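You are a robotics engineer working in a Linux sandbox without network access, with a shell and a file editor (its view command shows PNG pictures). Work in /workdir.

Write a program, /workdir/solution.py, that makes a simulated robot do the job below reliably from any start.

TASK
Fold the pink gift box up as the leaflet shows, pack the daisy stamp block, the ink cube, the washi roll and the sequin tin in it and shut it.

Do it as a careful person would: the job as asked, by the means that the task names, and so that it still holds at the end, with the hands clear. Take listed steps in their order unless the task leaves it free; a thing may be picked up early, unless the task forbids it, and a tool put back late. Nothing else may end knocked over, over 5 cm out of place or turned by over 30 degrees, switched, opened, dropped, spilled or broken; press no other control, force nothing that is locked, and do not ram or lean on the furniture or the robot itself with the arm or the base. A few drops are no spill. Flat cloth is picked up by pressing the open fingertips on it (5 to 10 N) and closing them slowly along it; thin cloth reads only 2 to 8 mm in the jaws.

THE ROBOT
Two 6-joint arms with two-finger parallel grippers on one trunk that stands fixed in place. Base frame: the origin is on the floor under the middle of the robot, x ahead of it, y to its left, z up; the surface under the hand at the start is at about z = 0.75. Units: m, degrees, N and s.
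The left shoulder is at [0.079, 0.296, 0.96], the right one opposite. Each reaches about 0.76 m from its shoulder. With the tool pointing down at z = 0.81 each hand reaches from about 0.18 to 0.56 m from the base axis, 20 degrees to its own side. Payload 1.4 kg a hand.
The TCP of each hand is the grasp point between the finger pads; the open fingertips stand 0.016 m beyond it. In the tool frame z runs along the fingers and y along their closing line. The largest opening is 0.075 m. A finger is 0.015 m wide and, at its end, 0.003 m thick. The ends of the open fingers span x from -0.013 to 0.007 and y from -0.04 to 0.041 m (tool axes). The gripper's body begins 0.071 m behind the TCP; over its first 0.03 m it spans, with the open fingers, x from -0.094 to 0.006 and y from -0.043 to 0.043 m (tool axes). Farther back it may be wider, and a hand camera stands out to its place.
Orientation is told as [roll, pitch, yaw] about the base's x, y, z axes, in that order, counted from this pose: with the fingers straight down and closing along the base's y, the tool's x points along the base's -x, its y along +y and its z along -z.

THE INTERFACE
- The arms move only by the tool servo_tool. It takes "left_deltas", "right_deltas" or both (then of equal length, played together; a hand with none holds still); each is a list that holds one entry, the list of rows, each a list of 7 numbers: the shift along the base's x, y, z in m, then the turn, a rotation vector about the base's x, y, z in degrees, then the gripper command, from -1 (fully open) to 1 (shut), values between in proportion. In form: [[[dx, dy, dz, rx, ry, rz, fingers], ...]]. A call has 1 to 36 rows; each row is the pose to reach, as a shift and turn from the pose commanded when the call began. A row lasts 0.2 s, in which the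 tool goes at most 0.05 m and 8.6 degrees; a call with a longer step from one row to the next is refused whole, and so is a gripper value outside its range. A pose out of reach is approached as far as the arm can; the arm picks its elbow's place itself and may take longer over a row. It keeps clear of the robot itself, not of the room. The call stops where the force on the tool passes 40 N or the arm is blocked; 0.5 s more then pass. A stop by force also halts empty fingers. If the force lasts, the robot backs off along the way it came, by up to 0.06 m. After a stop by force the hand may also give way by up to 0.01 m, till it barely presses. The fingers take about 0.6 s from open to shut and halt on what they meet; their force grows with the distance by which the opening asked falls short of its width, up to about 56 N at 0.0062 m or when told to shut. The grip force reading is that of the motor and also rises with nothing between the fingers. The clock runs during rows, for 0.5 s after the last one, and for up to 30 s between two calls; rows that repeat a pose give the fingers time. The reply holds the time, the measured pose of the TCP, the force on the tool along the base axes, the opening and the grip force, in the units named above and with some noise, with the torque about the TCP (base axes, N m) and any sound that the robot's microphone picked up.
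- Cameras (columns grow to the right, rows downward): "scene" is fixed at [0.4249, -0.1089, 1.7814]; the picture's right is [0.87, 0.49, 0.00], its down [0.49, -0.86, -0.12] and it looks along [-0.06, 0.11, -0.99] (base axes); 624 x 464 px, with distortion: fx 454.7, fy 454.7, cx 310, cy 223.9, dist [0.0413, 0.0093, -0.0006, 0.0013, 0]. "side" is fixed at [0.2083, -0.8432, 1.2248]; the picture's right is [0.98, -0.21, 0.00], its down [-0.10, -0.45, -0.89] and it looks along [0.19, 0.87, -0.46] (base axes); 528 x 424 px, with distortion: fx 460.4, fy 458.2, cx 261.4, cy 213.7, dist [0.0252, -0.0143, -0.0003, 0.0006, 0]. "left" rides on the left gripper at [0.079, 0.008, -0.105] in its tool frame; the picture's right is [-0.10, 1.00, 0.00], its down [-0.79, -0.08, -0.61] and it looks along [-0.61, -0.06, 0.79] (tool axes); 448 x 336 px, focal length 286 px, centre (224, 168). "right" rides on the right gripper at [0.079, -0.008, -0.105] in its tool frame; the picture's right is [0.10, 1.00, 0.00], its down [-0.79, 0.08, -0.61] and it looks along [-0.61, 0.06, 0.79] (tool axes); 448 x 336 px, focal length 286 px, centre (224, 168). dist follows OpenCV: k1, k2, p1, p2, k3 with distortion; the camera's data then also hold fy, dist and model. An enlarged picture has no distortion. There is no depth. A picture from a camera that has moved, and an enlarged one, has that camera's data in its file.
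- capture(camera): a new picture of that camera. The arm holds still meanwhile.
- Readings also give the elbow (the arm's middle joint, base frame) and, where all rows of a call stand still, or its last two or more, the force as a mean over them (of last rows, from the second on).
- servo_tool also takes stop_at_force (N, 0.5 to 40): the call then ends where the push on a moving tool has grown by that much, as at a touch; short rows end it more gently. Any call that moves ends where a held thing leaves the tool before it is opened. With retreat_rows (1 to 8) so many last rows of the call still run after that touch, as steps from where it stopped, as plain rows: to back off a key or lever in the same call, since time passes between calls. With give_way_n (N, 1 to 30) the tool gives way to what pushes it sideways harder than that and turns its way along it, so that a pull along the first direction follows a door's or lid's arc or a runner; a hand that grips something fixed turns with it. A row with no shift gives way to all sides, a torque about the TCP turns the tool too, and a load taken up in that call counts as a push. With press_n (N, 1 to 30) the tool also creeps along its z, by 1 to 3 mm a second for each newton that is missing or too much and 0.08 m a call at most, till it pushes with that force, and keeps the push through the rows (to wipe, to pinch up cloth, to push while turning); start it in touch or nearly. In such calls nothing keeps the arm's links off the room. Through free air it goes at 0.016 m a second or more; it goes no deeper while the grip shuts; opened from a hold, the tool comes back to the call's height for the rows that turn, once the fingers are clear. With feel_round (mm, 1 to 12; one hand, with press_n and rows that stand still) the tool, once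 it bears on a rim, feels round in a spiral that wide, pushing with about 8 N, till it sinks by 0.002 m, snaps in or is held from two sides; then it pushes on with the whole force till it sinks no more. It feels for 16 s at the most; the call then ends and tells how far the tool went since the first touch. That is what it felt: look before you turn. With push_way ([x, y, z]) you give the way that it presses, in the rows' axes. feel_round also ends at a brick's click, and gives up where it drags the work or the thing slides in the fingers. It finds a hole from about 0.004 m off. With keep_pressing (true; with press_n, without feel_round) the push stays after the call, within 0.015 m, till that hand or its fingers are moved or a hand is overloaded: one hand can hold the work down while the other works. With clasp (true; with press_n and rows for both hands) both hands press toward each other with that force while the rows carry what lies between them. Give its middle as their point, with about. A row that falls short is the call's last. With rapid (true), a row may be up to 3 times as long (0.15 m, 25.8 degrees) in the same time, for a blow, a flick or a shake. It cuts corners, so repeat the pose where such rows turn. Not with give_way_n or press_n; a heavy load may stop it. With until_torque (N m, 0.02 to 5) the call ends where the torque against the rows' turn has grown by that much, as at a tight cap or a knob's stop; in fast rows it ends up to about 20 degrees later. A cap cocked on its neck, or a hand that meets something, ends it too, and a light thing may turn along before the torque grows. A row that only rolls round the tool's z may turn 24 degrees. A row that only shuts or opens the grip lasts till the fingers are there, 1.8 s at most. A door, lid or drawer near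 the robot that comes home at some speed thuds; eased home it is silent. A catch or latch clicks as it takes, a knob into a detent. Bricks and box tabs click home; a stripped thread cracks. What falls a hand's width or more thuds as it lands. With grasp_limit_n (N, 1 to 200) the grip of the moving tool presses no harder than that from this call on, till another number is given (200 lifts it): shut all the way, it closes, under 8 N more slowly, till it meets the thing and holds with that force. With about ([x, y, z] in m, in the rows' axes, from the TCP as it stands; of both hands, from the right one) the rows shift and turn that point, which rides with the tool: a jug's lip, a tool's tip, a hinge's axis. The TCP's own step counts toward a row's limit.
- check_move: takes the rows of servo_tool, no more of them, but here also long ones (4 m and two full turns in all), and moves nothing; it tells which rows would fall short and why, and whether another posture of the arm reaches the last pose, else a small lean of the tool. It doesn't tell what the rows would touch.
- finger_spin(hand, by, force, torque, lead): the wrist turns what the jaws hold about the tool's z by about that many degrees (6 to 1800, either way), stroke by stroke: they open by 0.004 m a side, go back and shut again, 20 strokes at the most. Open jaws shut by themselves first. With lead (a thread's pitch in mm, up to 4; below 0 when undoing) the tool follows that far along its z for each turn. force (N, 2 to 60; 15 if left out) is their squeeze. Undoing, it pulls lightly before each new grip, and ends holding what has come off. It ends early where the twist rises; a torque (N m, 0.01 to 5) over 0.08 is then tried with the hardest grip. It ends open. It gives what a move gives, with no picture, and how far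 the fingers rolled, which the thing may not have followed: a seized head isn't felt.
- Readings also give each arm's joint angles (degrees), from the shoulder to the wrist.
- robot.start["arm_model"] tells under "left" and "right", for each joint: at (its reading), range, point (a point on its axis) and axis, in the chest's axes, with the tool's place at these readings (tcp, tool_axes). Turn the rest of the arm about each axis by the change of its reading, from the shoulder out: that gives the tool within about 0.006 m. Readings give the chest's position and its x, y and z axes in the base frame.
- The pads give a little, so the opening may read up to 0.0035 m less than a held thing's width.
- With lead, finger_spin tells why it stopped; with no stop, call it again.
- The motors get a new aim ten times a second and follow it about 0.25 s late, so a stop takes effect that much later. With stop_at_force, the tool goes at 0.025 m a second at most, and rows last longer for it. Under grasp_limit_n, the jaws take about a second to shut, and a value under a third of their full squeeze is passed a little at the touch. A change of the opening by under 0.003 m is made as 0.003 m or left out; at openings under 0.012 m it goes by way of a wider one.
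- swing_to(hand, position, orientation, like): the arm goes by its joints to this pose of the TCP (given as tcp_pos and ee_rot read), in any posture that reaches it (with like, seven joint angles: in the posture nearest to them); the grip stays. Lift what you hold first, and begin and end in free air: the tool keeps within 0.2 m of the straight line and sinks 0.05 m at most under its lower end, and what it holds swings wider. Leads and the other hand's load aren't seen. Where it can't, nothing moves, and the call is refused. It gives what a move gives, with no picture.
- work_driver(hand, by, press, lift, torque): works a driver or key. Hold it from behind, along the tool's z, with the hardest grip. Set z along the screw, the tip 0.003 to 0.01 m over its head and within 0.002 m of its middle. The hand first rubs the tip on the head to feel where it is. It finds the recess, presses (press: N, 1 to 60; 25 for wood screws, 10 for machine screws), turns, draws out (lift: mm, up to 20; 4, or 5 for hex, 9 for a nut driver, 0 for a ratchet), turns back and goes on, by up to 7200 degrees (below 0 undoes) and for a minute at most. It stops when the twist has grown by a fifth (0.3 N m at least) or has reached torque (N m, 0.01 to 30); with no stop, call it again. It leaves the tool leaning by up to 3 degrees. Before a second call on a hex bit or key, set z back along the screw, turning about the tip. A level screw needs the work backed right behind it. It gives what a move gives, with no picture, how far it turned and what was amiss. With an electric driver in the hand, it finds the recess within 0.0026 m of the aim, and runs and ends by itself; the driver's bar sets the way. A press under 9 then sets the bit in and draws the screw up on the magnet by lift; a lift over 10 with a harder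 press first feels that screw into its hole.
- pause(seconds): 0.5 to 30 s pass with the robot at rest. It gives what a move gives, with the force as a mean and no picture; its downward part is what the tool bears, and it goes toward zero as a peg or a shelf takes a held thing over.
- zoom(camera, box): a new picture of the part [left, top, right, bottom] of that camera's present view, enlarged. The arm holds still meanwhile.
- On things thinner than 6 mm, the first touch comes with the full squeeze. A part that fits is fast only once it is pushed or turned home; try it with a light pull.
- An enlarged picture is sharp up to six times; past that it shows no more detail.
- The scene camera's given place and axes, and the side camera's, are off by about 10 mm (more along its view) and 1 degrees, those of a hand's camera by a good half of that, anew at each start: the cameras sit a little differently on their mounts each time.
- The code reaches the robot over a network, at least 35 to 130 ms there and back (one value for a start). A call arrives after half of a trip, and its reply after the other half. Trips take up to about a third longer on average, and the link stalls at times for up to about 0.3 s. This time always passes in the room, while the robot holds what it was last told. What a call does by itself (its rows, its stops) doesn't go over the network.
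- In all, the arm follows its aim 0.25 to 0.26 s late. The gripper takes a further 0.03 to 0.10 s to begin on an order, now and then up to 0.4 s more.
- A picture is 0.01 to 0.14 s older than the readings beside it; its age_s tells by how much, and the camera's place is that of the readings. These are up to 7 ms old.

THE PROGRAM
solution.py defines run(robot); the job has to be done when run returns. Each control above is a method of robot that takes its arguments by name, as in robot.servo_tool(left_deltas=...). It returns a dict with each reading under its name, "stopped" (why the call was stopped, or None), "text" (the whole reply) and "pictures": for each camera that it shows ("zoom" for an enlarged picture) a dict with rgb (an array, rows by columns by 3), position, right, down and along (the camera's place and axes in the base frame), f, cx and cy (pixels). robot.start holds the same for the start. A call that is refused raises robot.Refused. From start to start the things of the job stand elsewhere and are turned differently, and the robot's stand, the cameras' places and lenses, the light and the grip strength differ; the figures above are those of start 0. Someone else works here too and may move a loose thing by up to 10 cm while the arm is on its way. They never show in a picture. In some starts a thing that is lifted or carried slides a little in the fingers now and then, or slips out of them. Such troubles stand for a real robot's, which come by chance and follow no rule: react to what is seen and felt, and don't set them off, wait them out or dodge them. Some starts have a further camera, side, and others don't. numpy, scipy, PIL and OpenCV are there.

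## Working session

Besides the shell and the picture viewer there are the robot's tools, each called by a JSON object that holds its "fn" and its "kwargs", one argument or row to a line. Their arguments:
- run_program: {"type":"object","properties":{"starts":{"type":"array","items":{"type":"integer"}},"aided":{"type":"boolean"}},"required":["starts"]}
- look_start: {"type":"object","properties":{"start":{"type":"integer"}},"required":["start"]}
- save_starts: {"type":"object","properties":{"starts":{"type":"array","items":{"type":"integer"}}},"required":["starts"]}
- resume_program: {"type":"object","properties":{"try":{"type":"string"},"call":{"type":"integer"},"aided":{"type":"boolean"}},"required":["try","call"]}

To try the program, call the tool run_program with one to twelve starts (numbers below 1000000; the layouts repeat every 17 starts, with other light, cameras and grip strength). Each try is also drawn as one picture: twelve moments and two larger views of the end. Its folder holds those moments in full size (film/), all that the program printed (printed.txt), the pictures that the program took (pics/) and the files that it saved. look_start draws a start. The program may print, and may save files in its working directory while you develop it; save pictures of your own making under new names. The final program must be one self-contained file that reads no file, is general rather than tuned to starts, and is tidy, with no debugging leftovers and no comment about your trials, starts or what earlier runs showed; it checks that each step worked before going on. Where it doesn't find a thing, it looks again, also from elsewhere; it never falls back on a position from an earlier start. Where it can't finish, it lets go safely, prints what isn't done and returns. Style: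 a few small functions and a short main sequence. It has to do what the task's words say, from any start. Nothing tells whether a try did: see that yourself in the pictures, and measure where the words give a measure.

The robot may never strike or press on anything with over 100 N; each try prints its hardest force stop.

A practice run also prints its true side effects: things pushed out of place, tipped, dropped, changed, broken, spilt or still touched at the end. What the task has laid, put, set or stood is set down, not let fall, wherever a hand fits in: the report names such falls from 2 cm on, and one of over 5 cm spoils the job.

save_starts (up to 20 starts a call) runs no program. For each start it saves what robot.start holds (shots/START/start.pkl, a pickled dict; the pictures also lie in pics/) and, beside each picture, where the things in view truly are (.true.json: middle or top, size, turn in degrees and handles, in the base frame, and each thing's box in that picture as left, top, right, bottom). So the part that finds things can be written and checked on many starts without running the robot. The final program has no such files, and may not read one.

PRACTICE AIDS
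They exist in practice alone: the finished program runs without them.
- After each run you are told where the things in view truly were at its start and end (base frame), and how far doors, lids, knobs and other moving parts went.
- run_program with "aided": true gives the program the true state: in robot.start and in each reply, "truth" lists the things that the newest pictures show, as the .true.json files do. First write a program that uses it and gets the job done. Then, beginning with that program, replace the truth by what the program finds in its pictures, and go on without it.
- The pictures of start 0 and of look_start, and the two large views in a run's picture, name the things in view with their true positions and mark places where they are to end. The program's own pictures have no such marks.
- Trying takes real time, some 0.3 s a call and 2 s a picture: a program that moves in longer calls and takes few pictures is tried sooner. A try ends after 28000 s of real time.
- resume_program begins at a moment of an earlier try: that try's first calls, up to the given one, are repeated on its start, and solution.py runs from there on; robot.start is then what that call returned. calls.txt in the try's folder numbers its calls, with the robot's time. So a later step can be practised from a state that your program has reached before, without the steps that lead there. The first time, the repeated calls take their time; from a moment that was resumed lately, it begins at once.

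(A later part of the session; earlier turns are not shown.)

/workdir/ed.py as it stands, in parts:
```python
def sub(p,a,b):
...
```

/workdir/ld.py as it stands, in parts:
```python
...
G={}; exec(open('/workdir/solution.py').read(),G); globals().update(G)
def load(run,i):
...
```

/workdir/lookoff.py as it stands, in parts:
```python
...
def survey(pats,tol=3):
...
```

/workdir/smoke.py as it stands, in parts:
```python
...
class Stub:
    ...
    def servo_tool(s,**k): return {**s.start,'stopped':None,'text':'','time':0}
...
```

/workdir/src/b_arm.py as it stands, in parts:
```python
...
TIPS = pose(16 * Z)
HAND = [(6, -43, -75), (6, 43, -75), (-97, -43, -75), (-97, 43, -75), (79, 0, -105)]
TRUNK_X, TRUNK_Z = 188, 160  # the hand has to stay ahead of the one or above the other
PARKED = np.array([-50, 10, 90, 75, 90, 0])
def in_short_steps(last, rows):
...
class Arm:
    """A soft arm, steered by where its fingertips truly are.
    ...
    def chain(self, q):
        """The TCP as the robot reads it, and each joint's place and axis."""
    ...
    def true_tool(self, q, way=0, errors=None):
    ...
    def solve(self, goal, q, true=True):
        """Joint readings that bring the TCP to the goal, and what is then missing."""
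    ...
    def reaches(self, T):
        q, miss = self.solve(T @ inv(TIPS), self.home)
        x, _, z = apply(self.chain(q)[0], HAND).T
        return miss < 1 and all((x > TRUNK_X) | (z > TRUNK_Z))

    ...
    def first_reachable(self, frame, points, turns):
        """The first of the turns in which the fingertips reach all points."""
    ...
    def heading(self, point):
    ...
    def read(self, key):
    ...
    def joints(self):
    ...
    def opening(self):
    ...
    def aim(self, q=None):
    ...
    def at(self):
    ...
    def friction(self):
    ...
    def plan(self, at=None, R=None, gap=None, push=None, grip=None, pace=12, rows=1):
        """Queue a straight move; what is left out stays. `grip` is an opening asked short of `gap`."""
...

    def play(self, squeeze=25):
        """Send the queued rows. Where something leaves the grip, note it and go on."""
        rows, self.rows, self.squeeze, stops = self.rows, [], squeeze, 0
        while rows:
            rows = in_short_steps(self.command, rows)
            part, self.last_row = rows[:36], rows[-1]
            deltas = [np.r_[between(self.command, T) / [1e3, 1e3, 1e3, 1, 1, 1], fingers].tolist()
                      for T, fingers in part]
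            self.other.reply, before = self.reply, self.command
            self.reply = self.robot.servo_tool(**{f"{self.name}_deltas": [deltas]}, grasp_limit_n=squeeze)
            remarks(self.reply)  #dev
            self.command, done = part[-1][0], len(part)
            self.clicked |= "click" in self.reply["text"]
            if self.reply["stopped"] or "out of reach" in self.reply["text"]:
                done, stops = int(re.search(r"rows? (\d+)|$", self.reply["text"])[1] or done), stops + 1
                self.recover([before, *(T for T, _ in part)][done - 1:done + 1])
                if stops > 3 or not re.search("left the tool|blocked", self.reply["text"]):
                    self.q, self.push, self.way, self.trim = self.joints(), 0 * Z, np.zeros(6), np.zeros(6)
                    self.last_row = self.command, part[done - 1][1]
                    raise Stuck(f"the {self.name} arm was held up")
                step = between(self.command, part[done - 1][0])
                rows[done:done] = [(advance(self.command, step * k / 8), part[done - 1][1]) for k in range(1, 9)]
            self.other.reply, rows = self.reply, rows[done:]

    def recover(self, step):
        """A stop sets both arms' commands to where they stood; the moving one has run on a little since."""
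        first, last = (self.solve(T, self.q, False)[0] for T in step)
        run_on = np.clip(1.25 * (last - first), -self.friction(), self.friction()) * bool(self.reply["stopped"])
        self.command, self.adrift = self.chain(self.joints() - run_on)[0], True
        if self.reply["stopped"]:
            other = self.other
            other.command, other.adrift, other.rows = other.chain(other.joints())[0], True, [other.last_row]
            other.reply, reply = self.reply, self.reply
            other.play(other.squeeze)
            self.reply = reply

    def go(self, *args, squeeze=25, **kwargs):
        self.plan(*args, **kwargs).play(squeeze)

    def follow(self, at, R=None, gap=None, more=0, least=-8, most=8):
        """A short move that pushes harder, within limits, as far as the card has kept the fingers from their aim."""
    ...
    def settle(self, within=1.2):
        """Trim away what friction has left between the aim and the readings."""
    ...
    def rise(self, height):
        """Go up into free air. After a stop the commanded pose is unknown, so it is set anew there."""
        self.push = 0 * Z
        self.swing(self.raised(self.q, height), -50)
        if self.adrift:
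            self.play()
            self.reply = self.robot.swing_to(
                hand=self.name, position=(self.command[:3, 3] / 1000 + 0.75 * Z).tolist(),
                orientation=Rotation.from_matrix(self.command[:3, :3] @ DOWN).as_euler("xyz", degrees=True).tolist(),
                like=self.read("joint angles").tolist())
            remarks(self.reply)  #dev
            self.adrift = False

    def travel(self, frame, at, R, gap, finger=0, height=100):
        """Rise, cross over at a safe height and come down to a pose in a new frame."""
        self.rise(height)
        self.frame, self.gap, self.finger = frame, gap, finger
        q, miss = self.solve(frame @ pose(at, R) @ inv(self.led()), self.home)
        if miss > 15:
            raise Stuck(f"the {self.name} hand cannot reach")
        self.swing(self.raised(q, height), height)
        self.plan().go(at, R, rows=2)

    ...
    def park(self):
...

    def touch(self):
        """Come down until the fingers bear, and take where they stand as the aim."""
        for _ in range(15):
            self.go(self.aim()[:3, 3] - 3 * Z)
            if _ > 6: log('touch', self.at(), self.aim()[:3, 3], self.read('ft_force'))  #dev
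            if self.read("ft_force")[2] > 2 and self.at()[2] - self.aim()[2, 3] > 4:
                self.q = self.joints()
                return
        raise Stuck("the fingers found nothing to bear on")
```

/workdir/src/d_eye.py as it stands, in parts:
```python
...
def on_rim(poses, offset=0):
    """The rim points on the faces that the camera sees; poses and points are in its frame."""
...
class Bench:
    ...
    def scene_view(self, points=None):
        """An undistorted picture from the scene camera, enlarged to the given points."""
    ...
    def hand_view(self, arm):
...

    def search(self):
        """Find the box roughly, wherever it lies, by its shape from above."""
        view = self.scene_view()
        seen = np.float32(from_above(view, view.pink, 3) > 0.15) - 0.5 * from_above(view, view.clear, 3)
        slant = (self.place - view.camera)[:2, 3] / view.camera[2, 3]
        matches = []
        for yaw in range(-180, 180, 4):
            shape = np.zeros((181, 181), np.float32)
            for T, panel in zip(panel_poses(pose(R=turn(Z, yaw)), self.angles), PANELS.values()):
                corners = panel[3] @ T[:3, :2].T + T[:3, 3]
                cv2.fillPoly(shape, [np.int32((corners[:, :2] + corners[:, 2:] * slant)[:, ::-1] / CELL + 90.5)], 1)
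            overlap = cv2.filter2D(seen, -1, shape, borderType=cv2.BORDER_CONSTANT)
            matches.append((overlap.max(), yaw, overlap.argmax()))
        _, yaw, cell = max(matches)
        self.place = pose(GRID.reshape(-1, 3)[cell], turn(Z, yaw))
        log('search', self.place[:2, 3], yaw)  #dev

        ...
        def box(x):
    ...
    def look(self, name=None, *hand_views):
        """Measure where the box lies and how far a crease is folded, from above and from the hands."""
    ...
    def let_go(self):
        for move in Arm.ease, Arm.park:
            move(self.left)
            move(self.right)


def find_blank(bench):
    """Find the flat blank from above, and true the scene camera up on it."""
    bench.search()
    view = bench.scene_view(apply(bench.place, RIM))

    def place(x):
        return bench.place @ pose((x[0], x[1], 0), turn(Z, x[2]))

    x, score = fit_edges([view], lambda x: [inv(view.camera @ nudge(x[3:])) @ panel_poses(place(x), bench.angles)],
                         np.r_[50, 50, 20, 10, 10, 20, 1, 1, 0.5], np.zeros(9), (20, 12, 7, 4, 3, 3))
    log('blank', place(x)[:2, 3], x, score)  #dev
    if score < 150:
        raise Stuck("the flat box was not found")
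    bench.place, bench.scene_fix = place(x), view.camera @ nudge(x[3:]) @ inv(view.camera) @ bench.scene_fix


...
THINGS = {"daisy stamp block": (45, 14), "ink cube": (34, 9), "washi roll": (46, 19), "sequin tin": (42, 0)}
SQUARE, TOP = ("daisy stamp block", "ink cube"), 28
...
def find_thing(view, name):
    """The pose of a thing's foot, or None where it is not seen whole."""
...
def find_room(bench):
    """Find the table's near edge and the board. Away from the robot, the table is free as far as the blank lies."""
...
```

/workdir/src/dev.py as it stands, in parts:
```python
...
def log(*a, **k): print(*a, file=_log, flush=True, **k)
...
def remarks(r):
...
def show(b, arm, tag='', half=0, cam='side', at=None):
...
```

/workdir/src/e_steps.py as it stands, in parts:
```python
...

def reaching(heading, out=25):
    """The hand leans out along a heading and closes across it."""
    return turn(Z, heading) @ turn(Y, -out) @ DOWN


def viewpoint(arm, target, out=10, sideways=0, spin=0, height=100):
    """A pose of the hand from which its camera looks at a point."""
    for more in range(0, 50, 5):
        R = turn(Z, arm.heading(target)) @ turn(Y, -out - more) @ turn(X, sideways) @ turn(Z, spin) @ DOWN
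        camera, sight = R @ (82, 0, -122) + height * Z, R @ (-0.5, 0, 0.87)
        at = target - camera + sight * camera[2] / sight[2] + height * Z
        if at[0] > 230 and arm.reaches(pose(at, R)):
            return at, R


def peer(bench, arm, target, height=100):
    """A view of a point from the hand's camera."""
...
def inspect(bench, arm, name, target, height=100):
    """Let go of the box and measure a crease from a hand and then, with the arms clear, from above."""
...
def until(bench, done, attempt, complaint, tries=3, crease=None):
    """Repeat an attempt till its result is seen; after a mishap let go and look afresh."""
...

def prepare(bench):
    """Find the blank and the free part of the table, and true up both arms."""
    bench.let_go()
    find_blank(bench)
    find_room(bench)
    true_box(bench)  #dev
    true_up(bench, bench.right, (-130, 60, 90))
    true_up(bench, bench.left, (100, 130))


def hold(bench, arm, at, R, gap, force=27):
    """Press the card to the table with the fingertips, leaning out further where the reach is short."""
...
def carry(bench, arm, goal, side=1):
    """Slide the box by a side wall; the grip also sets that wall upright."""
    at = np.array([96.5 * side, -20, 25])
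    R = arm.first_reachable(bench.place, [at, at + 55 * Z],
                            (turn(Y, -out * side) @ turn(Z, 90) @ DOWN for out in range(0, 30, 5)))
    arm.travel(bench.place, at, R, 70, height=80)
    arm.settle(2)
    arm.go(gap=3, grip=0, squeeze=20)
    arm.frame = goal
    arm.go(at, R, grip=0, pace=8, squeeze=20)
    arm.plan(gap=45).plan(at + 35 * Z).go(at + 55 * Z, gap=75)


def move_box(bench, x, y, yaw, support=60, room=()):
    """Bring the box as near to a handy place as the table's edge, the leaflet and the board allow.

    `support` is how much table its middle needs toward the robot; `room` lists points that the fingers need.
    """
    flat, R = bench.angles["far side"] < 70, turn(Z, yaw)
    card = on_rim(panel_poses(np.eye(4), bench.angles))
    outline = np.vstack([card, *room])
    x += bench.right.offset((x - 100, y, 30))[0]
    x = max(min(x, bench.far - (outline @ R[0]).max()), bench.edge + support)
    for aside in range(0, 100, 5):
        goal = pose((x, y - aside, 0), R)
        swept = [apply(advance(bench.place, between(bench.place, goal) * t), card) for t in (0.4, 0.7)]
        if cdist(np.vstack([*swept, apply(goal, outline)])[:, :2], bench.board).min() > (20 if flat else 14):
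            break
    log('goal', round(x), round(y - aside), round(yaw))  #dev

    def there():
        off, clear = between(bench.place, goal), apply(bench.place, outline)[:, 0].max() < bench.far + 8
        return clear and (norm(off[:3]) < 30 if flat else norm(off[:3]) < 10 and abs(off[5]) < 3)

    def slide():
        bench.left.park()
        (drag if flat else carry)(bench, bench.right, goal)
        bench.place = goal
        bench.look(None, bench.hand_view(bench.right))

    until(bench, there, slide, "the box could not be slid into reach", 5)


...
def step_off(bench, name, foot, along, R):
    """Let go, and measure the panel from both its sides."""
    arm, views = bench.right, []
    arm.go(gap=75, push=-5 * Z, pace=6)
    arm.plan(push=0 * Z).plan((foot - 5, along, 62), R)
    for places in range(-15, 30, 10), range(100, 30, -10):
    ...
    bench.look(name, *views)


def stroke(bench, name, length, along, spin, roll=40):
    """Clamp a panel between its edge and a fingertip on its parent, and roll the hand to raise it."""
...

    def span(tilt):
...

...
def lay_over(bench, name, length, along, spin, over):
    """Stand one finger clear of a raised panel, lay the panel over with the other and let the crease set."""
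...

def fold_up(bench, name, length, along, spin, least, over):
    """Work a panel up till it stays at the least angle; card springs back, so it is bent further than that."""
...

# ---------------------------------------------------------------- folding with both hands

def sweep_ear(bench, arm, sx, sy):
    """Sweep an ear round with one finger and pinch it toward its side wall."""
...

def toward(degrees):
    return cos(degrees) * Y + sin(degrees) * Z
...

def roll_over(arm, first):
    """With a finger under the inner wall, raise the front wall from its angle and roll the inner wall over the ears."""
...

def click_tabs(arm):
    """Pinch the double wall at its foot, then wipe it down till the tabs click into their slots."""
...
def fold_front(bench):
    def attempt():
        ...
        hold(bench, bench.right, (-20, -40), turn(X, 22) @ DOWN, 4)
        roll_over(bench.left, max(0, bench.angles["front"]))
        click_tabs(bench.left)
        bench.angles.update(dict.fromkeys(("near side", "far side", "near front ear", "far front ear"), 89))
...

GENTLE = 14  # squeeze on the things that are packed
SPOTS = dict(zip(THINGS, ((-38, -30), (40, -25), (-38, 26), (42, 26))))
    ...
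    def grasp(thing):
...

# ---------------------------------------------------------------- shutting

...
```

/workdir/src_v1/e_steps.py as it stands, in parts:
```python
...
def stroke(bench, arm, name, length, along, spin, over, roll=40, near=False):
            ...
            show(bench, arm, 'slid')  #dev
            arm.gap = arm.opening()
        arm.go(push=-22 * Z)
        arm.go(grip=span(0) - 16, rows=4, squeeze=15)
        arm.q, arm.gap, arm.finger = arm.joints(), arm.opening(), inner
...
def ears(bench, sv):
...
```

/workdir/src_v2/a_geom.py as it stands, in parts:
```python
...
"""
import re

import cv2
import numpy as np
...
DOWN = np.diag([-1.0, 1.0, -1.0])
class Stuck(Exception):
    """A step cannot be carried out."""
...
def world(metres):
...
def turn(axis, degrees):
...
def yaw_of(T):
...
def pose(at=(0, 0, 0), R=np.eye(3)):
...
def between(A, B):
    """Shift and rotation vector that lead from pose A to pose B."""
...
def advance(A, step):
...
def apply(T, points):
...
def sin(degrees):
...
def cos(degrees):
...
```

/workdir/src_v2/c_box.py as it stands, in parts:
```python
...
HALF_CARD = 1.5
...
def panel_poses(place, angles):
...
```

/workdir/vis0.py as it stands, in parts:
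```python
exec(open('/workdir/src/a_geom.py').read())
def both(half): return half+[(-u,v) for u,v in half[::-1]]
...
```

```bash
cd /workdir && python3 - <<'E'
exec(open('/workdir/ld.py').read())
G['TRUNK_Z']=260
def best(b,place,sx,sy):
    arm=(b.left,b.right)[::sy][0]
    out, inward, reach = sy * Y, -sx * X, 42
    hinge = np.array([96.5 * sx, 89.3 * sy, 16]); start = hinge + reach * out - 30 * inward
    for lean in (0,4,-4,8,-8,12,-12,16,20,24,28,32,36):
        for spin in range(90,60,-5):
            R=turn(Y, -lean) @ turn(Z, spin * sy) @ turn(Y, 21) @ DOWN
            if all(arm.reaches(place@pose(p,R)) for p in [start - 12 * inward + 50 * Z, hinge + reach * (0.3 * inward - 0.8 * out)]): return lean,spin
for s,xy in ((8,(369,-249)),(8,(369,-215)),(3,(412,-243)),(15,(392,-215))):
    b=load(f'091_start{s}',1)
    for yaw in (-16,-11,-5,0,8):
        print(s,xy,yaw,[(n,best(b,pose((*xy,0),turn(Z,yaw)),sx,sy)) for n,sx,sy in (('nb',-1,-1),('fb',1,-1),('nf',-1,1),('ff',1,1))])
b=load('091_start8',1); a=b.right; P=pose((369,-249,0),turn(Z,-11.6)); print(a.low,a.high)
for spin in (80,70,65,60,50):
  for p in ((-138.5,-131,66),(-84,-56,16)):
    q,m=a.solve(P@pose(p,turn(Z,-spin)@turn(Y,21)@DOWN)@inv(TIPS),a.home); print(spin,q,m.round(1),apply(a.chain(q)[0],HAND)[:,0])
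E
```

```text
8 (369, -249) -16 [('nb', (-8, 65)), ('fb', (0, 90)), ('nf', (0, 80)), ('ff', (32, 90))]
8 (369, -249) -11 [('nb', (0, 65)), ('fb', (0, 90)), ('nf', (0, 75)), ('ff', (28, 85))]
8 (369, -249) -5 [('nb', (0, 85)), ('fb', (0, 90)), ('nf', (0, 65)), ('ff', (24, 80))]
8 (369, -249) 0 [('nb', (0, 90)), ('fb', (0, 90)), ('nf', None), ('ff', (24, 75))]
8 (369, -249) 8 [('nb', (0, 90)), ('fb', (8, 90)), ('nf', None), ('ff', (20, 65))]
8 (369, -215) -16 [('nb', (-8, 65)), ('fb', (0, 90)), ('nf', (0, 80)), ('ff', (28, 90))]
8 (369, -215) -11 [('nb', (0, 65)), ('fb', (0, 90)), ('nf', (0, 75)), ('ff', (24, 85))]
8 (369, -215) -5 [('nb', (0, 85)), ('fb', (0, 90)), ('nf', (0, 70)), ('ff', (20, 80))]
8 (369, -215) 0 [('nb', (0, 90)), ('fb', (0, 90)), ('nf', (-4, 65)), ('ff', (16, 75))]
8 (369, -215) 8 [('nb', (0, 90)), ('fb', (4, 90)), ('nf', None), ('ff', (12, 65))]
3 (412, -243) -16 [('nb', (0, 70)), ('fb', (0, 90)), ('nf', (0, 80)), ('ff', (36, 90))]
3 (412, -243) -11 [('nb', (0, 80)), ('fb', (0, 90)), ('nf', (0, 75)), ('ff', (32, 85))]
3 (412, -243) -5 [('nb', (0, 90)), ('fb', (0, 90)), ('nf', (0, 65)), ('ff', (28, 80))]
3 (412, -243) 0 [('nb', (0, 90)), ('fb', (4, 90)), ('nf', None), ('ff', (28, 75))]
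3 (412, -243) 8 [('nb', (0, 90)), ('fb', (8, 90)), ('nf', None), ('ff', (24, 65))]
15 (392, -215) -16 [('nb', (-8, 65)), ('fb', (0, 90)), ('nf', (0, 80)), ('ff', (28, 90))]
15 (392, -215) -11 [('nb', (0, 65)), ('fb', (0, 90)), ('nf', (0, 75)), ('ff', (24, 85))]
15 (392, -215) -5 [('nb', (0, 85)), ('fb', (0, 90)), ('nf', (0, 65)), ('ff', (20, 80))]
15 (392, -215) 0 [('nb', (0, 90)), ('fb', (0, 90)), ('nf', (-8, 65)), ('ff', (16, 75))]
15 (392, -215) 8 [('nb', (0, 90)), ('fb', (4, 90)), ('nf', None), ('ff', (12, 65))]
[-148.  -88.   38.  -88.    2. -118.] [173. 118. 175.  88. 178. 118.]
80 [-42.6   9.4 139.4  46.2  77.9  48.2] 0.0 [178.9 264.7 173.8 259.6 226.9]
80 [-20.5  22.6 138.3  27.2  73.3  70.8] 0.0 [249.3 335.2 244.3 330.1 296.6]
70 [-39.3  12.4 135.9  48.5  79.6  41.6] 0.0 [184.1 269.1 195.9 280.9 221.4]
70 [-18.9  25.7 133.1  32.2  74.6  62.1] 0.0 [254.2 339.2 266.1 351.2 290.9]
65 [-37.6  13.7 134.2  49.6  80.5  38.3] 0.0 [187.2 270.7 207.3 290.9 218.8]
65 [-17.9  27.1 130.7  34.5  75.3  58. ] 0.0 [257.1 340.8 277.4 361.1 288.1]
60 [-35.8  14.9 132.7  50.7  81.5  35.1] 0.0 [190.6 272.  218.9 300.3 216.2]
60 [-16.8  28.5 128.3  36.8  76.1  54. ] 0.0 [260.3 341.9 288.8 370.4 285.3]
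50 [-32.2  17.1 129.9  52.5  83.4  28.9] 0.0 [198.  273.5 241.9 317.4 211.2]
50 [-14.4  31.  123.8  40.8  77.8  46.2] 0.0 [267.4 343.1 311.6 387.3 280.1]
```

```bash
cd /workdir && cp -r src src_v3 && cat ed.py && python3 - <<'E'
exec(open('/workdir/ed.py').read())
sub('b_arm.py','TRUNK_X, TRUNK_Z = 188, 160  # the hand has to stay ahead of the one or above the other','TRUNK = 188  # the hand has to stay ahead of this x')
sub('b_arm.py','''        x, _, z = apply(self.chain(q)[0], HAND).T
        return miss < 1 and all((x > TRUNK_X) | (z > TRUNK_Z))''','''        return miss < 1 and apply(self.chain(q)[0], HAND)[:, 0].min() > TRUNK''')
span('b_arm.py','    def play(self','    def go(self','''    def play(self, squeeze=25):
        """Send the queued rows. Go on where card merely slid from the grip or the end is all but reached."""
        rows, self.rows, self.squeeze, stops = self.rows, [], squeeze, 0
        while rows:
            rows = in_short_steps(self.command, rows)
            self.last_row, done = rows[-1], self.send(rows[:36])
            (goal, fingers), rows, text = rows[done - 1], rows[done:], self.reply["text"]
            if re.search("left the tool|blocked", text) and stops < 3:
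                step, stops = between(self.command, goal), stops + 1
                rows[:0] = [(advance(self.command, step * k / 8), fingers) for k in range(1, 9)]
            elif "would meet" in text and norm(between(self.command, self.last_row[0])) < 40:
                return
            elif "would meet" in text or self.reply["stopped"]:
                self.q, self.push, self.way, self.trim = self.joints(), 0 * Z, np.zeros(6), np.zeros(6)
                self.last_row = self.command, fingers
                raise Stuck(f"the {self.name} arm was held up")

    def send(self, rows):
        """Make one call, keep track of the commanded pose and tell how many rows were played."""
        deltas = [np.r_[between(self.command, T) / [1e3, 1e3, 1e3, 1, 1, 1], fingers].tolist() for T, fingers in rows]
        self.reply = self.other.reply = self.robot.servo_tool(**{f"{self.name}_deltas": [deltas]},
                                                              grasp_limit_n=self.squeeze)
        remarks(self.reply)  #dev
        text, poses = self.reply["text"], [self.command, *(T for T, _ in rows)]
        ended = re.search(r"stopped in row (\\d+)|row (\\d+): the arm would meet[^;]*; short by ([\\d.]+)", text)
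        done = int(ended[1] or ended[2]) if ended else len(rows)
        self.command, self.clicked = poses[done], self.clicked or "click" in text
        self.adrift |= bool(self.reply["stopped"]) or "out of reach" in text
        if self.reply["stopped"]:
            self.recover(poses[done - 1:done + 1])
        elif ended:
            back = between(poses[done], poses[done - 1])
            self.command = advance(poses[done], back * min(1, 1000 * float(ended[3]) / (norm(back[:3]) + 0.1)))
        return done

    def recover(self, step):
        """A stop sets both arms' commands to where they stood; the moving one has run on a little since."""
        first, last = (self.solve(T, self.q, False)[0] for T in step)
        run_on = np.clip(1.25 * (last - first), -self.friction(), self.friction())
        self.command, other, reply = self.chain(self.joints() - run_on)[0], self.other, self.reply
        other.command, other.adrift, other.rows = other.chain(other.joints())[0], True, [other.last_row]
        other.play(other.squeeze)
        self.reply = reply

''')
sub('e_steps.py','''    for more in range(0, 50, 5):
        R = turn(Z, arm.heading(target))''','''    for more in *range(0, 50, 5), *range(-5, -40, -5):
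        R = turn(Z, arm.heading(target))''')
sub('e_steps.py','''    arm.go(gap=75, push=-5 * Z, pace=6)
''','''    arm.gap = arm.opening()
    arm.plan(push=-8 * Z).go(gap=75, push=-5 * Z, pace=6)
''')
span('e_steps.py','''    start = hinge + reach * out - 30 * inward''','''    arm.settle(2)
    show(bench, arm, 'ear''','''    start = hinge + reach * out - 30 * inward
    R = arm.first_reachable(bench.place, [start - 12 * inward + 50 * Z, hinge + reach * (0.3 * inward - 0.8 * out)],
                            (turn(Y, -lean) @ turn(Z, spin * sy) @ turn(Y, 21) @ DOWN
                             for lean in sorted(range(-12, 40, 4), key=abs) for spin in range(90, 60, -5)))
    start -= inward * max(0, -40 * R[:, 2] @ inward)
    arm.travel(bench.place, start - 60 * R[:, 2], R, 12, sx * sy, height=85)
    arm.go(start)
''')
E
grep -h "TEXT" runs/0[5-9]*/log.txt | sed 's/[0-9]\+/N/g' | cut -c1-170 | sort | uniq -c | sort -rn | head -30; sed -n '/^def sweep_ear/,/^def fold_ear/p' src/e_steps.py; sed -n '/def recover/,/def follow/p' src/b_arm.py
```

```text
def sub(p,a,b):
    p='/workdir/src/'+p; s=open(p).read(); assert s.count(a)==1,(p,a[:60],s.count(a)); open(p,'w').write(s.replace(a,b))
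def span(p,a,z,b):
    p='/workdir/src/'+p; s=open(p).read(); i=s.index(a); j=s.index(z,i+1); open(p,'w').write(s[:i]+b+s[j:])
     42 TEXT ['stopped in row N (right hand): the held thing left the tool; the commanded pose is now the measured one']
     25 TEXT ['stopped in row N (left hand): the held thing left the tool; the commanded pose is now the measured one']
     20 TEXT ["right hand out of reach, approached as far as the arm can: row N (row N: the arm would meet the robot's body; short by N.N m and N.N degrees)"]
      9 TEXT ['heard: click, click']
      6 TEXT ['stopped in row N (right hand): the force on the tool passed its limit at N N (the readings are from after the stop); the commanded pose is now the measured one']
      6 TEXT ['stopped in row N (left hand): the force on the tool passed its limit at N N (the readings are from after the stop); the commanded pose is now the measured one']
      3 TEXT ['the left forearm leant on something, up to N N']
      3 TEXT ['right hand out of reach, approached as far as the arm can: row N (row N: the arm would meet the other arm; short by N.N m and N.N degrees)']
      3 TEXT ["left hand out of reach, approached as far as the arm can: row N (row N: the arm would meet the robot's body; short by N.N m and N.N degrees)"]
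      2 TEXT ['stopped in row N (left hand): the arm was blocked; the commanded pose is now the measured one']
      2 TEXT ['stopped in row N (left hand): the arm was blocked (hand on something outside); the commanded pose is now the measured one']
      1 {'step': N} TEXT ['stopped in row N (right hand): the force on the tool passed its limit at N N (the readings are from after the stop); the commanded pose is now the meas
      1 TEXT ['stopped in row N (right hand): the arm was blocked (hand on something outside); the commanded pose is now the measured one']
      1 TEXT ['right hand out of reach, approached as far as the arm can: row N (row N: joint N at its end (N is at the shoulder); short by N.N m and N.N degrees)']
      1 TEXT ['left hand out of reach, approached as far as the arm can: row N (row N: the arm would meet the other arm; short by N.N m and N.N degrees)']
      1 TEXT ['left hand out of reach, approached as far as the arm can: row N (row N: the arm would meet the other arm; short by N.N m and N.N degrees)', 'stopped in row N (left
      1 TEXT ["left hand out of reach, approached as far as the arm can: row N (row N: the arm can't take that pose from this posture; short by N.N m and N.N degrees)"]
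def sweep_ear(bench, arm, sx, sy):
    """Sweep an ear round with one finger and pinch it toward its side wall."""
    out, inward, reach, over = sy * Y, -sx * X, 42, 145
    hinge = np.array([96.5 * sx, 89.3 * sy, 16])
    start = hinge + reach * out - 30 * inward
    R = arm.first_reachable(bench.place, [start - 12 * inward + 50 * Z, hinge + reach * (0.3 * inward - 0.8 * out)],
                            (turn(Y, -lean) @ turn(Z, spin * sy) @ turn(Y, 21) @ DOWN
                             for lean in sorted(range(-12, 40, 4), key=abs) for spin in range(90, 60, -5)))
    start -= inward * max(0, -40 * R[:, 2] @ inward)
    arm.travel(bench.place, start - 60 * R[:, 2], R, 12, sx * sy, height=85)
    arm.go(start)
    arm.settle(2)
    show(bench, arm, 'ear %s' % rotvec(R @ DOWN).round())  #dev
    for angle in np.linspace(0, over, 11):
        tip = hinge + reach * (cos(angle - 2) * out + sin(angle - 2) * inward)
        backing = hinge + 32 * Z - 20 * out - np.interp(angle, (120, over), (22, 3)) * inward
        arm.plan(tip, gap=abs((tip - backing) @ R[:, 1]),
                 push=1.5 * (cos(min(angle, 90)) * inward - sin(angle) * out), pace=8)
    arm.play()
    show(bench, arm, 'swept')  #dev
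    bench.robot.pause(seconds=10)
    arm.plan(hinge + 5 * out + 45 * inward, gap=70, push=0 * Z).go(hinge + 80 * out + 45 * inward + 60 * Z, gap=75)


def fold_ear(bench, name):
    def recover(self, step):
        """A stop sets both arms' commands to where they stood; the moving one has run on a little since."""
        first, last = (self.solve(T, self.q, False)[0] for T in step)
        run_on = np.clip(1.25 * (last - first), -self.friction(), self.friction())
        self.command, other, reply = self.chain(self.joints() - run_on)[0], self.other, self.reply
        other.command, other.adrift, other.rows = other.chain(other.joints())[0], True, [other.last_row]
        other.play(other.squeeze)
        self.reply = reply

    def go(self, *args, squeeze=25, **kwargs):
        self.plan(*args, **kwargs).play(squeeze)

    def follow(self, at, R=None, gap=None, more=0, least=-8, most=8):
```

```bash
cd /workdir && for s in 11 14 13 15; do echo "--- $s"; cut -c1-130 runs/091_start$s/log.txt | sed -n '/== done 0/,/== done 1/p' | grep "^roll\|^goal\|^begun\|^IK\|^over" | sed 's/Ty[-0-9.]* //; s/  */ /g' | head -19; done
```

```text
--- 11
goal 402 -290 -12
begun r [18 30 0] e [-1 2 5] F [-3 0 22] o67/14 box [2 0 0 0 0] fs:10
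roll r [13 31 -2] e [-5 2 3] F [-4 0 21] o55/6 box [2 0 0 0 0] fs:54
begun r [20 30 1] e [-2 1 1] F [-3 0 21] o67/1 box [0 0 0 0 0] fs:24
roll r [17 28 2] e [-5 0 2] F [-6 -1 17] o44/4 box [-17 -1 0 1 0] fs:59
begun r [24 30 2] e [-2 1 1] F [-3 0 19] o68/3 box [ 0 -1 0 0 0] fs:28
roll r [22 28 0] e [-3 -1 0] F [-4 -1 20] o42/6 box [-23 -1 0 2 0] fs:63
begun r [24 31 1] e [-1 1 1] F [-3 -1 19] o68/0 box [0 0 0 1 0] fs:30
roll r [22 28 -1] e [-3 -1 -1] F [-3 0 20] o40/9 box [-22 -1 1 2 0] fs:67
begun r [25 29 2] e [-1 1 1] F [-2 -1 20] o67/1 box [0 0 0 0 0] fs:32
roll r [22 27 0] e [-4 -2 0] F [-5 1 20] o38/11 box [-22 -1 1 1 0] fs:71
begun r [27 32 2] e [-1 1 0] F [-2 0 20] o68/4 box [ 0 -1 0 0 0] fs:35
roll r [21 29 1] e [-7 -1 0] F [-7 1 18] o30/0 box [-14 0 1 1 0] fs:95
begun r [31 29 2] e [-1 0 1] F [-3 0 20] o66/0 box [-1 -1 0 0 0] fs:46
roll r [32 28 0] e [-1 0 -1] F [-3 -1 24] o27/0 box [0 0 0 0 0] fs:123
over 155 r [47 33 6] e [-7 3 4] F [-2 -1 19] o32/6 box [-1 -1 0 0 0] fbe:-10 ffe:-10 fs:142
goal 405 -230 -11
begun r [ 23 -31 2] e [6 0 3] F [-1 2 23] o69/15 box [-1 0 0 1 0] ns:9
roll r [ 14 -32 4] e [-3 -1 5] F [-4 0 18] o54/2 box [ 2 -1 0 0 0] fbe:-13 ns:55
--- 14
goal 388 -170 -14
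begun r [19 29 5] e [ 0 -1 6] F [-2 0 23] o67/14 box [2 1 0 0 0] fs:9
roll r [12 28 5] e [-7 -2 7] F [-4 1 20] o53/5 box [0 1 0 0 0] fs:51
begun r [26 30 5] e [1 2 3] F [-1 0 20] o70/0 box [0 0 0 0 0] fs:22
roll r [15 27 6] e [-11 -1 4] F [-8 1 16] o47/5 box [-6 0 0 0 0] fs:65
begun r [28 29 5] e [1 0 3] F [-2 0 21] o71/0 box [0 1 0 0 0] fs:30
roll r [15 26 7] e [-12 -3 5] F [-4 3 20] o39/12 box [-14 1 0 1 0] fs:70
begun r [29 29 5] e [ 1 -1 2] F [-2 1 21] o68/0 box [0 0 0 0 0] fs:36
roll r [28 29 2] e [-1 0 -1] F [-1 2 25] o30/0 box [0 0 0 0 0] fs:113
begun r [38 30 5] e [1 1 2] F [-2 0 22] o63/0 box [0 1 0 0 0] fs:56
roll r [39 31 1] e [ 3 2 -1] F [ 3 0 25] o28/0 box [0 1 0 0 0] fs:128
over 155 r [49 33 4] e [-7 2 1] F [ 1 1 25] o32/4 box [-2 1 0 -1 0] fbe:-12 ffe:-12 fs:141
goal 393 -215 -11
begun r [ 24 -30 4] e [ 4 -2 4] F [-2 0 26] o69/15 box [-1 1 0 0 0] ns:11
roll r [ 14 -32 8] e [-7 -3 7] F [ 0 -1 26] o56/5 box [0 1 0 0 0] fbe:-5 ns:57
begun r [ 27 -31 4] e [ 1 -1 1] F [-2 1 23] o70/0 box [-1 1 0 0 0] ns:25
roll r [ 7 -32 9] e [-18 -2 6] F [-2 -1 21] o45/6 box [ 3 1 0 -1 0] ns:71
begun r [ 32 -31 4] e [ 1 -1 1] F [-2 1 25] o69/0 box [-1 1 0 0 0] ns:39
roll r [ 26 -32 8] e [-5 -1 5] F [-2 -2 24] o23/0 box [-1 1 0 0 0] ns:128
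--- 13
goal 398 -170 -13
begun r [23 31 6] e [2 1 5] F [ 0 1 23] o69/14 box [ 2 0 0 -1 0] fs:10
roll r [13 31 6] e [-7 0 5] F [-3 2 18] o54/0 box [-2 1 0 0 0] fs:24
IK short right 3 [ 13.7 62.9 41. 78.8 92.3 -59.9]
begun r [27 30 6] e [3 1 4] F [-1 1 23] o68/1 box [-1 -1 0 0 0] fs:24
roll r [11 29 7] e [-13 0 5] F [-8 2 16] o44/5 box [-9 0 0 0 0] fs:63
IK short right 2 [ 13.9 62.9 41. 79. 92.3 -59.8]
begun r [28 31 6] e [3 2 4] F [-1 1 22] o68/0 box [-2 0 0 0 0] fs:28
roll r [13 30 8] e [-13 1 6] F [-6 1 16] o42/4 box [-9 1 0 0 0] fs:71
begun r [31 30 6] e [2 1 4] F [ 0 1 24] o69/7 box [0 0 0 0 0] fs:37
roll r [26 33 3] e [-3 4 1] F [ 1 1 26] o24/0 box [0 0 0 0 0] fs:122
over 155 r [45 35 5] e [-8 6 3] F [ 3 1 29] o30/3 box [-2 0 0 0 0] fbe:-13 ffe:-13 fs:141
goal 387 -215 -11
begun r [ 21 -34 4] e [ 1 -3 3] F [-3 -2 28] o67/16 box [-1 0 0 -1 0] ns:10
roll r [ 11 -33 9] e [-8 -2 9] F [-3 -1 28] o54/6 box [ 1 1 0 -1 0] ns:54
begun r [ 24 -35 4] e [-1 -3 2] F [-4 0 25] o70/0 box [-1 0 0 0 0] ns:25
roll r [ 14 -34 12] e [-11 -2 10] F [-2 -1 28] o50/7 box [-1 0 0 0 0] ns:83
begun r [ 33 -33 5] e [ 1 -4 2] F [-4 -1 25] o70/0 box [-1 0 0 -1 0] ns:39
roll r [ 27 -31 10] e [-6 -3 8] F [-2 -2 27] o26/0 box [-1 0 0 -1 0] ns:126
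--- 15
goal 408 -175 -14
begun r [22 31 5] e [1 1 5] F [-1 -1 24] o69/13 box [2 0 0 0 0] fs:9
roll r [15 31 6] e [-5 1 6] F [-3 1 19] o55/5 box [0 1 0 0 0] fs:54
begun r [26 30 5] e [2 0 3] F [-1 1 23] o69/6 box [0 0 0 0 0] fs:26
roll r [16 29 6] e [-9 -2 4] F [-4 3 17] o42/4 box [-15 1 0 0 0] fs:62
begun r [31 31 5] e [1 2 3] F [-1 0 22] o70/2 box [1 0 0 0 0] fs:34
roll r [18 31 7] e [-12 2 4] F [-2 2 23] o37/0 box [-1 1 0 1 0] fs:99
begun r [38 30 5] e [1 2 3] F [-1 1 21] o68/0 box [1 0 0 0 0] fs:51
roll r [37 34 2] e [0 5 0] F [ 1 1 25] o30/0 box [1 0 0 0 0] fs:126
over 155 r [50 35 4] e [-8 6 2] F [ 2 1 27] o33/4 box [0 0 0 0 0] fbe:-15 ffe:-15 fs:142
goal 398 -215 -11
begun r [ 17 -32 4] e [ 2 -3 3] F [-3 -1 25] o66/16 box [-3 0 0 0 0] ns:8
roll r [ 10 -32 8] e [-6 -3 6] F [-2 0 27] o55/7 box [-2 0 0 0 0] fbe:-8 ns:56
begun r [ 26 -33 4] e [ 1 -3 2] F [-4 1 25] o69/0 box [0 0 0 0 0] ns:25
roll r [ 15 -33 11] e [-10 -3 8] F [ 1 2 30] o50/9 box [0 0 0 0 0] ns:83
begun r [ 32 -33 4] e [ 0 -3 2] F [-3 0 26] o70/0 box [0 0 0 0 0] ns:39
roll r [ 27 -32 8] e [-4 -3 6] F [-2 0 26] o25/0 box [0 0 0 0 0] ns:127
over 155 r [ 47 -33 10] e [-11 -3 7] F [ 2 -1 29] o33/5 box [1 1 0 0 0] nbe:-17 nfe:-17 ns:143
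```

```bash
cd /workdir && python3 - <<'E'
exec(open('/workdir/ed.py').read())
# ---- arms
sub('a_geom.py','import re\n','import re\nfrom contextlib import suppress\n')
span('b_arm.py','''            self.play()
            self.reply = self.robot.swing_to(''','    def travel','''            self.play()
            position = self.command[:3, 3] / 1000 + 0.75 * Z
            orientation = Rotation.from_matrix(self.command[:3, :3] @ DOWN).as_euler("xyz", degrees=True)
            with suppress(self.robot.Refused):
                self.reply = self.robot.swing_to(hand=self.name, like=self.read("joint angles").tolist(),
                                                 position=position.tolist(), orientation=orientation.tolist())
                remarks(self.reply)  #dev
                self.adrift = False

''')
sub('b_arm.py','''    def touch(self):
        """Come down until the fingers bear, and take where they stand as the aim."""
        for _ in range(15):
            self.go(self.aim()[:3, 3] - 3 * Z)''','''    def touch(self, **grip):
        """Come down until the fingers bear, and take where they stand as the aim."""
        while self.true_tool(self.q)[2, 3] > -20:
            self.go(self.aim()[:3, 3] - 3 * Z, **grip)''')
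sub('b_arm.py','''        while self.true_tool(self.q)[2, 3] > -20:
            self.go(self.aim()[:3, 3] - 3 * Z, **grip)
            if _ > 6: log('touch', self.at(), self.aim()[:3, 3], self.read('ft_force'))  #dev
''','''        x, y, z = self.aim()[:3, 3]
        for height in np.arange(z - 3, -30, -3):
            self.go((x, y, height), **grip)
''')
# ---- seeing
sub('d_eye.py','''    def search(self):
        """Find the box roughly, wherever it lies, by its shape from above."""
        view = self.scene_view()
''','''    def search(self, view):
        """Find the box roughly, wherever it lies, by its shape from above."""
''')
sub('d_eye.py','''        for move in Arm.ease, Arm.park:
            move(self.left)
            move(self.right)
''','''        """Take both hands off the work. A hand that is held up on its way tries once more."""
        for move in Arm.ease, Arm.park, Arm.park:
            for arm in self.left, self.right:
                with suppress(Stuck):
                    move(arm)
''')
sub('d_eye.py','''    """Find the flat blank from above, and true the scene camera up on it."""
    bench.search()
''','''    """Find the flat blank exactly, and true the scene camera up on it."""
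''')
# ---- steps
sub('e_steps.py','            bench.search()\n','            bench.search(bench.scene_view())\n')
sub('e_steps.py','''def prepare(bench):
    """Find the blank and the free part of the table, and true up both arms."""
    bench.let_go()
    find_blank(bench)
    find_room(bench)
''','''def survey(bench):
    """Find the blank and the free part of the table: from above, failing that with each hand's help."""
    bench.let_go()
    for arm in None, bench.right, bench.left:
        bench.search(peer(bench, arm, 450 * X, 200) if arm else bench.scene_view())
        bench.let_go()
        with suppress(Stuck):
            find_blank(bench)
            return find_room(bench)
    raise Stuck("the flat box or the board was not found")


def prepare(bench):
    survey(bench)
''')
sub('e_steps.py','''    flat, R = bench.angles["far side"] < 70, turn(Z, yaw)''','''    flat, R = bench.angles["far side"] + bench.angles["near side"] < UPRIGHT, turn(Z, yaw)''')
sub('e_steps.py','''def reaching(heading''','''UPRIGHT = 83  # the least angle of a side wall


def reaching(heading''')
span('e_steps.py','def fold_up','# ---------------------------------------------------------------- folding with both','''def fold_up(bench, name, grasp, least, over, place, roll=40):
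    """Work a panel up till it stays at the least angle; card springs back, so it is bent further than that."""
    overs = iter(range(over, 360, 6))

    def attempt():
        move_box(bench, *place)
        if bench.angles[name] > grasp[0] + 8:
            lay_over(bench, name, *grasp, min(next(overs), 170))
        else:
            stroke(bench, name, *grasp, roll)

    until(bench, lambda: bench.angles[name] > least, attempt, f"the {name} would not stand up", 11, name)


def fold_sides(bench):
    first_place = 400, min(-170, bench.place[1, 3]), yaw_of(bench.place), 100, [(160, -30, 0)]
    fold_up(bench, "far side", (48, 30, -90), UPRIGHT, 155, first_place, roll=54)
    fold_up(bench, "near side", (48, -30, 90), UPRIGHT, 155, (390, -215, -11, 105, [(-20, 225, 0)]))


def fold_lid_flaps(bench):
    fold_up(bench, "far wing", (39.7, 225, 90), 89, 161, (380, -150, 0, 75, [(150, -225, 0)]))
    fold_up(bench, "near wing", (39.7, -225, -90), 89, 161, (380, -150, 0, 100))
    fold_up(bench, "flap", (39, 15, -90), 63, 120, (380, -150, 0, 100))


''')
sub('e_steps.py','def stroke(bench, name, length, along, spin, roll=40):','def stroke(bench, name, length, along, spin, roll):')
span('e_steps.py','def fold_ear(','def toward','''def straighten(bench, side):
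    """Set a side wall upright again if it has been bent out."""
    name = "far side" if side > 0 else "near side"
    if bench.angles[name] < UPRIGHT - 3:
        bench.let_go()
        carry(bench, bench.right, bench.place, side)
        inspect(bench, bench.right, name, 0 * Z)


def fold_ear(bench, name):
    """The hand at that end folds an ear in while the other one holds the blank down."""
    sx, sy = (1 if word in name else -1 for word in ("far", "front"))
    arm, holder = (bench.left, bench.right)[::sy]

    def attempt():
        move_box(bench, 384 - 6 * sy, -215, -11, 50, [(145 * sx, 135 * sy, 0), (-20, 225, 0)])
        if not holder.push.any():
            arm.park()
            hold(bench, holder, (15, -118 * sy), turn(X, 20 * sy) @ turn(Z, 90 * sy) @ DOWN, 60)
            bench.look(None, bench.hand_view(holder))
        sweep_ear(bench, arm, sx, sy)
        bench.angles[name] = 86
        bench.look(name, peer(bench, arm, apply(bench.place, (100 * sx + 20, 130 * sy, 0)), 90))
        straighten(bench, sx)

    until(bench, lambda: bench.angles[name] > 72, attempt, f"the {name} would not stay in", 4, name)


def fold_ears(bench):
    for end in "back", "front":
        fold_ear(bench, f"near {end} ear")
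        fold_ear(bench, f"far {end} ear")
        bench.let_go()


''')
span('e_steps.py','def roll_over','def click_tabs','''FRONT_HINGE = np.array([-20, 86.5, HALF_CARD])


def raise_front(arm, first):
    """Slip a finger under the inner wall and raise the front wall by it."""
    def under(front):
        along = np.interp(front, (20, 80), (25, 17))
        return FRONT_HINGE + 48.2 * toward(front) + (6.6 + along) * toward(front + 35) + 4 * toward(front - 55)

    start, before = under(first) if first > 10 else FRONT_HINGE + (0, 78, 6), 0 * Z
    arm.travel(arm.other.frame, start + 31 * Y, lean(41), 0, -1)
    arm.settle()
    arm.go(start, pace=6)
    show(None, arm, 'under')  #dev
    for front in np.arange(90, first - 5, -9)[::-1]:
        push, gap = 2.5 * toward(front + 100), np.interp(front, (45, 90), (0, 50))
        arm.follow(under(front), lean(min(50, 41 + front / 3)), gap, push - before, (-1.5, -6, -16), (1.5, 1, 5))
        before = push
        if front % 45 == 0: show(None, arm, front)  #dev


''')
E
sed -n '/^def roll_over/,/^def click/p' src_v3/e_steps.py | head -8
```

```text
def roll_over(arm, first):
    """With a finger under the inner wall, raise the front wall from its angle and roll the inner wall over the ears."""
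    def under(front):
        return hinge + 48.2 * toward(front) + 30 * toward(front + 35) + 4 * toward(front - 55)

    hinge, wide = np.array([-20, 86.5, HALF_CARD]), 56 * (first > 40)
    start = under(first) if first > 10 else hinge + (0, 78, 6)
    arm.travel(arm.other.frame, start + 31 * Y, lean(41), wide, -1)
```

```bash
cd /workdir && python3 - <<'E'
exec(open('/workdir/ed.py').read())
sub('e_steps.py','''        along = np.interp(front, (20, 80), (25, 17))
        return FRONT_HINGE + 48.2 * toward(front) + (6.6 + along) * toward(front + 35) + 4 * toward(front - 55)''','''        along = np.interp(front, (20, 70), (30, 23))
        return FRONT_HINGE + 48.2 * toward(front) + along * toward(front + 35) + 4 * toward(front - 55)''')
sub('e_steps.py','''        if front % 45 == 0: show(None, arm, front)  #dev

''','''        if front % 45 == 0: show(None, arm, front)  #dev


def raise_front_again(arm, first):
    """Push a front wall upright that has sprung back with its inner wall already folded over."""
    def outside(front):
        return FRONT_HINGE + 30 * toward(front) + 2 * toward(front - 90)

    arm.travel(arm.other.frame, outside(first) + 45 * Y, lean(52), 60, 1)
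    arm.settle()
    for front in np.linspace(first, 90, 6):
        arm.plan(outside(front), pace=6)
    arm.go(push=-3 * Y)
    show(None, arm, 'again')  #dev
    arm.finger = -1


def roll_over(arm, first):
    """Roll the inner wall over the ears. It is pressed near its crease, so that the top strip folds first."""
    before = -2.5 * Y
    for over in range(first, 214, 8):
        along = np.interp(over, (181, 213), (16, 29))
        at = FRONT_HINGE + 48.2 * Z + 6.6 * toward(min(over, 185)) + along * toward(over) + 3 * toward(over - 90)
        tilt = np.interp(over, (115, 150, 185, 213), (50, 45, 33, 18))
        gap = (89 + np.interp(over, (115, 150, 185, 200), (18, 10, 5, 0)) - at[1]) / cos(tilt)
        push = -4 * Y - np.interp(over, (115, 180, 200, 213), (2, 8, 9, 7)) * Z
        arm.follow(at, lean(tilt), gap, push - before, (-1.5, -7, -16), (1.5, -2.5, 0))
        before = push
        if over in (149, 165, 181, 197, 213): show(None, arm, (over, (arm.push @ arm.frame[:3, :3]).round().astype(int).tolist()))  #dev

''')
sub('e_steps.py','''        roll_over(bench.left, max(0, bench.angles["front"]))
''','''        sprung = bench.angles["top"] + bench.angles["inner"] > 80
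        (raise_front_again if sprung else raise_front)(bench.left, max(0, bench.angles["front"]))
        roll_over(bench.left, 181 if sprung else 133)
''')
span('e_steps.py','GENTLE = 14','# ---------------------------------------------------------------- shutting','''GENTLY = dict(grip=0, squeeze=14)
SPOTS = dict(zip(THINGS, ((-38, -30), (40, -25), (-38, 26), (42, 26))))


def locate(bench, name):
    """Look for a thing from above, then from the hand. Returns its pose and what stands in the fingers' way."""
    def views():
        bench.let_go()
        yield bench.scene_view()
        for target in np.linspace((*bench.board.mean(0), 0), bench.place[:3, 3], 3):
            yield peer(bench, bench.left, target, 170)

    for view in views():
        things = {other: find_thing(view, other) for other in THINGS}
        thing, card = things.pop(name), on_rim(panel_poses(bench.place, bench.angles))
        if thing is not None:
            ring = [(23 * cos(angle), 23 * sin(angle), TOP) for angle in range(0, 360, 20)]
            return thing, np.vstack([card[card[:, 2] > 15], *(apply(T, ring) for T in things.values() if T is not None)])
        log('NOTE not seen', name)  #dev
    raise Stuck(f"the {name} was not found")


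def grasp(arm, name, thing, obstacles):
    """The place and turn of the hand round a thing: handy for the arm, the fingers clear of the obstacles."""
    def awkwardness(way):
        x, y, _ = apply(inv(pose(at, reaching(*way))), obstacles).T
        clearance = np.hypot(np.maximum(0, abs(x + 3) - 10), abs(y) - THINGS[name][0] / 2 - 14).min()
        return abs(way[0] - arm.heading(at) + 10) + 3 * way[1] - 12 * min(clearance, 12)

    at = thing[:3, 3] + 11 * Z
    headings = yaw_of(thing) + np.arange(-270, 180, 90 if name in SQUARE else 10)
    ways = sorted(((heading, out) for heading in headings for out in (25, 35)), key=awkwardness)
    return at, arm.first_reachable(np.eye(4), [at, at + 60 * Z], (reaching(*way) for way in ways))


def pick(bench, name, thing, obstacles):
    """Take a thing in the left hand, after a second look from close by."""
    arm, width = bench.left, THINGS[name][0]
    at, R = grasp(arm, name, thing, obstacles)
    arm.travel(np.eye(4), at + 58 * Z - 10 * R[:, 2], R, 75)
    thing = find_thing(bench.hand_view(arm), name)
    log(name, at, thing is not None and thing[:3, 3], [(apply(bench.to_mine, world(t['centre'])), t['tilt']) for t in bench.robot.truth if t['name'] == name])  #dev
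    if thing is None or norm(thing[:2, 3] - at[:2]) > 25:
        raise Stuck(f"the {name} has been moved")
    at, R = grasp(arm, name, thing, obstacles)
    arm.plan(at + 45 * Z, R, min(75, width + 28)).go(at, pace=8)
    if arm.at()[2] > TOP - 7:
        raise Stuck("a finger has landed on something")
    arm.go(gap=width, rows=3, **GENTLY)
    show(bench, arm, 'took')  #dev
    if abs(arm.opening() - width) > 8:
        raise Stuck(f"the {name} is not held properly")


def put(arm, place, spot):
    """Carry what is held low over the front wall and set it down in the box."""
    R = arm.first_reachable(place, [(*spot, 7), (*spot, 70)],
                            (reaching(heading, out) for out in (25, 31, 37) for heading in (-90, -75, -60)))
    arm.frame = place
    for at, turned in ((*arm.aim()[:2, 3], 68), None), ((*spot, 68), R), ((*spot, 16), R):
        arm.go(at, turned, pace=18, **GENTLY)
        if arm.opening() < 15:
            raise Stuck("the thing slipped out")
    arm.go((*spot, 5), push=-Z, pace=4, **GENTLY)
    show(None, arm, 'down')  #dev
    arm.plan(gap=arm.opening() + 12, push=0 * Z, rows=3).go((*spot, 80))


def pack(bench, name):
    """Put a thing in the box, again and again till it has been set down there and is seen there."""
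    def packed():
        bench.sighting = locate(bench, name)
        return name in bench.set_down and all(abs((inv(bench.place) @ bench.sighting[0])[:2, 3]) < (82, 72))

    def attempt():
        bench.set_down.discard(name)
        pick(bench, name, *bench.sighting)
        bench.look()
        bench.left.laden = GENTLY
        put(bench.left, bench.place, SPOTS[name])
        bench.set_down.add(name)

    until(bench, packed, attempt, f"the {name} is not in the box", 8)


def pack_things(bench):
    for name in 2 * list(THINGS):
        pack(bench, name)


''')
E
sed -n '/def ease/,$p' src/b_arm.py
```

```text
    def ease(self):
        """Stop pushing, then stop gripping."""
        if self.push.any():
            self.go(push=0 * Z)
        if self.read("grasp_force") > 3:
            self.go(gap=min(75, self.opening() + 14), rows=3)

    def park(self):
        if abs(self.q - PARKED).max() > 1:
            self.ease()
            self.rise(200)
            self.gap = 75
            self.swing(PARKED, 180)
            self.play()

    def touch(self, **grip):
        """Come down until the fingers bear, and take where they stand as the aim."""
        x, y, z = self.aim()[:3, 3]
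        for height in np.arange(z - 3, -30, -3):
            self.go((x, y, height), **grip)
            if self.read("ft_force")[2] > 2 and self.at()[2] - self.aim()[2, 3] > 4:
                self.q = self.joints()
                return
        raise Stuck("the fingers found nothing to bear on")
```

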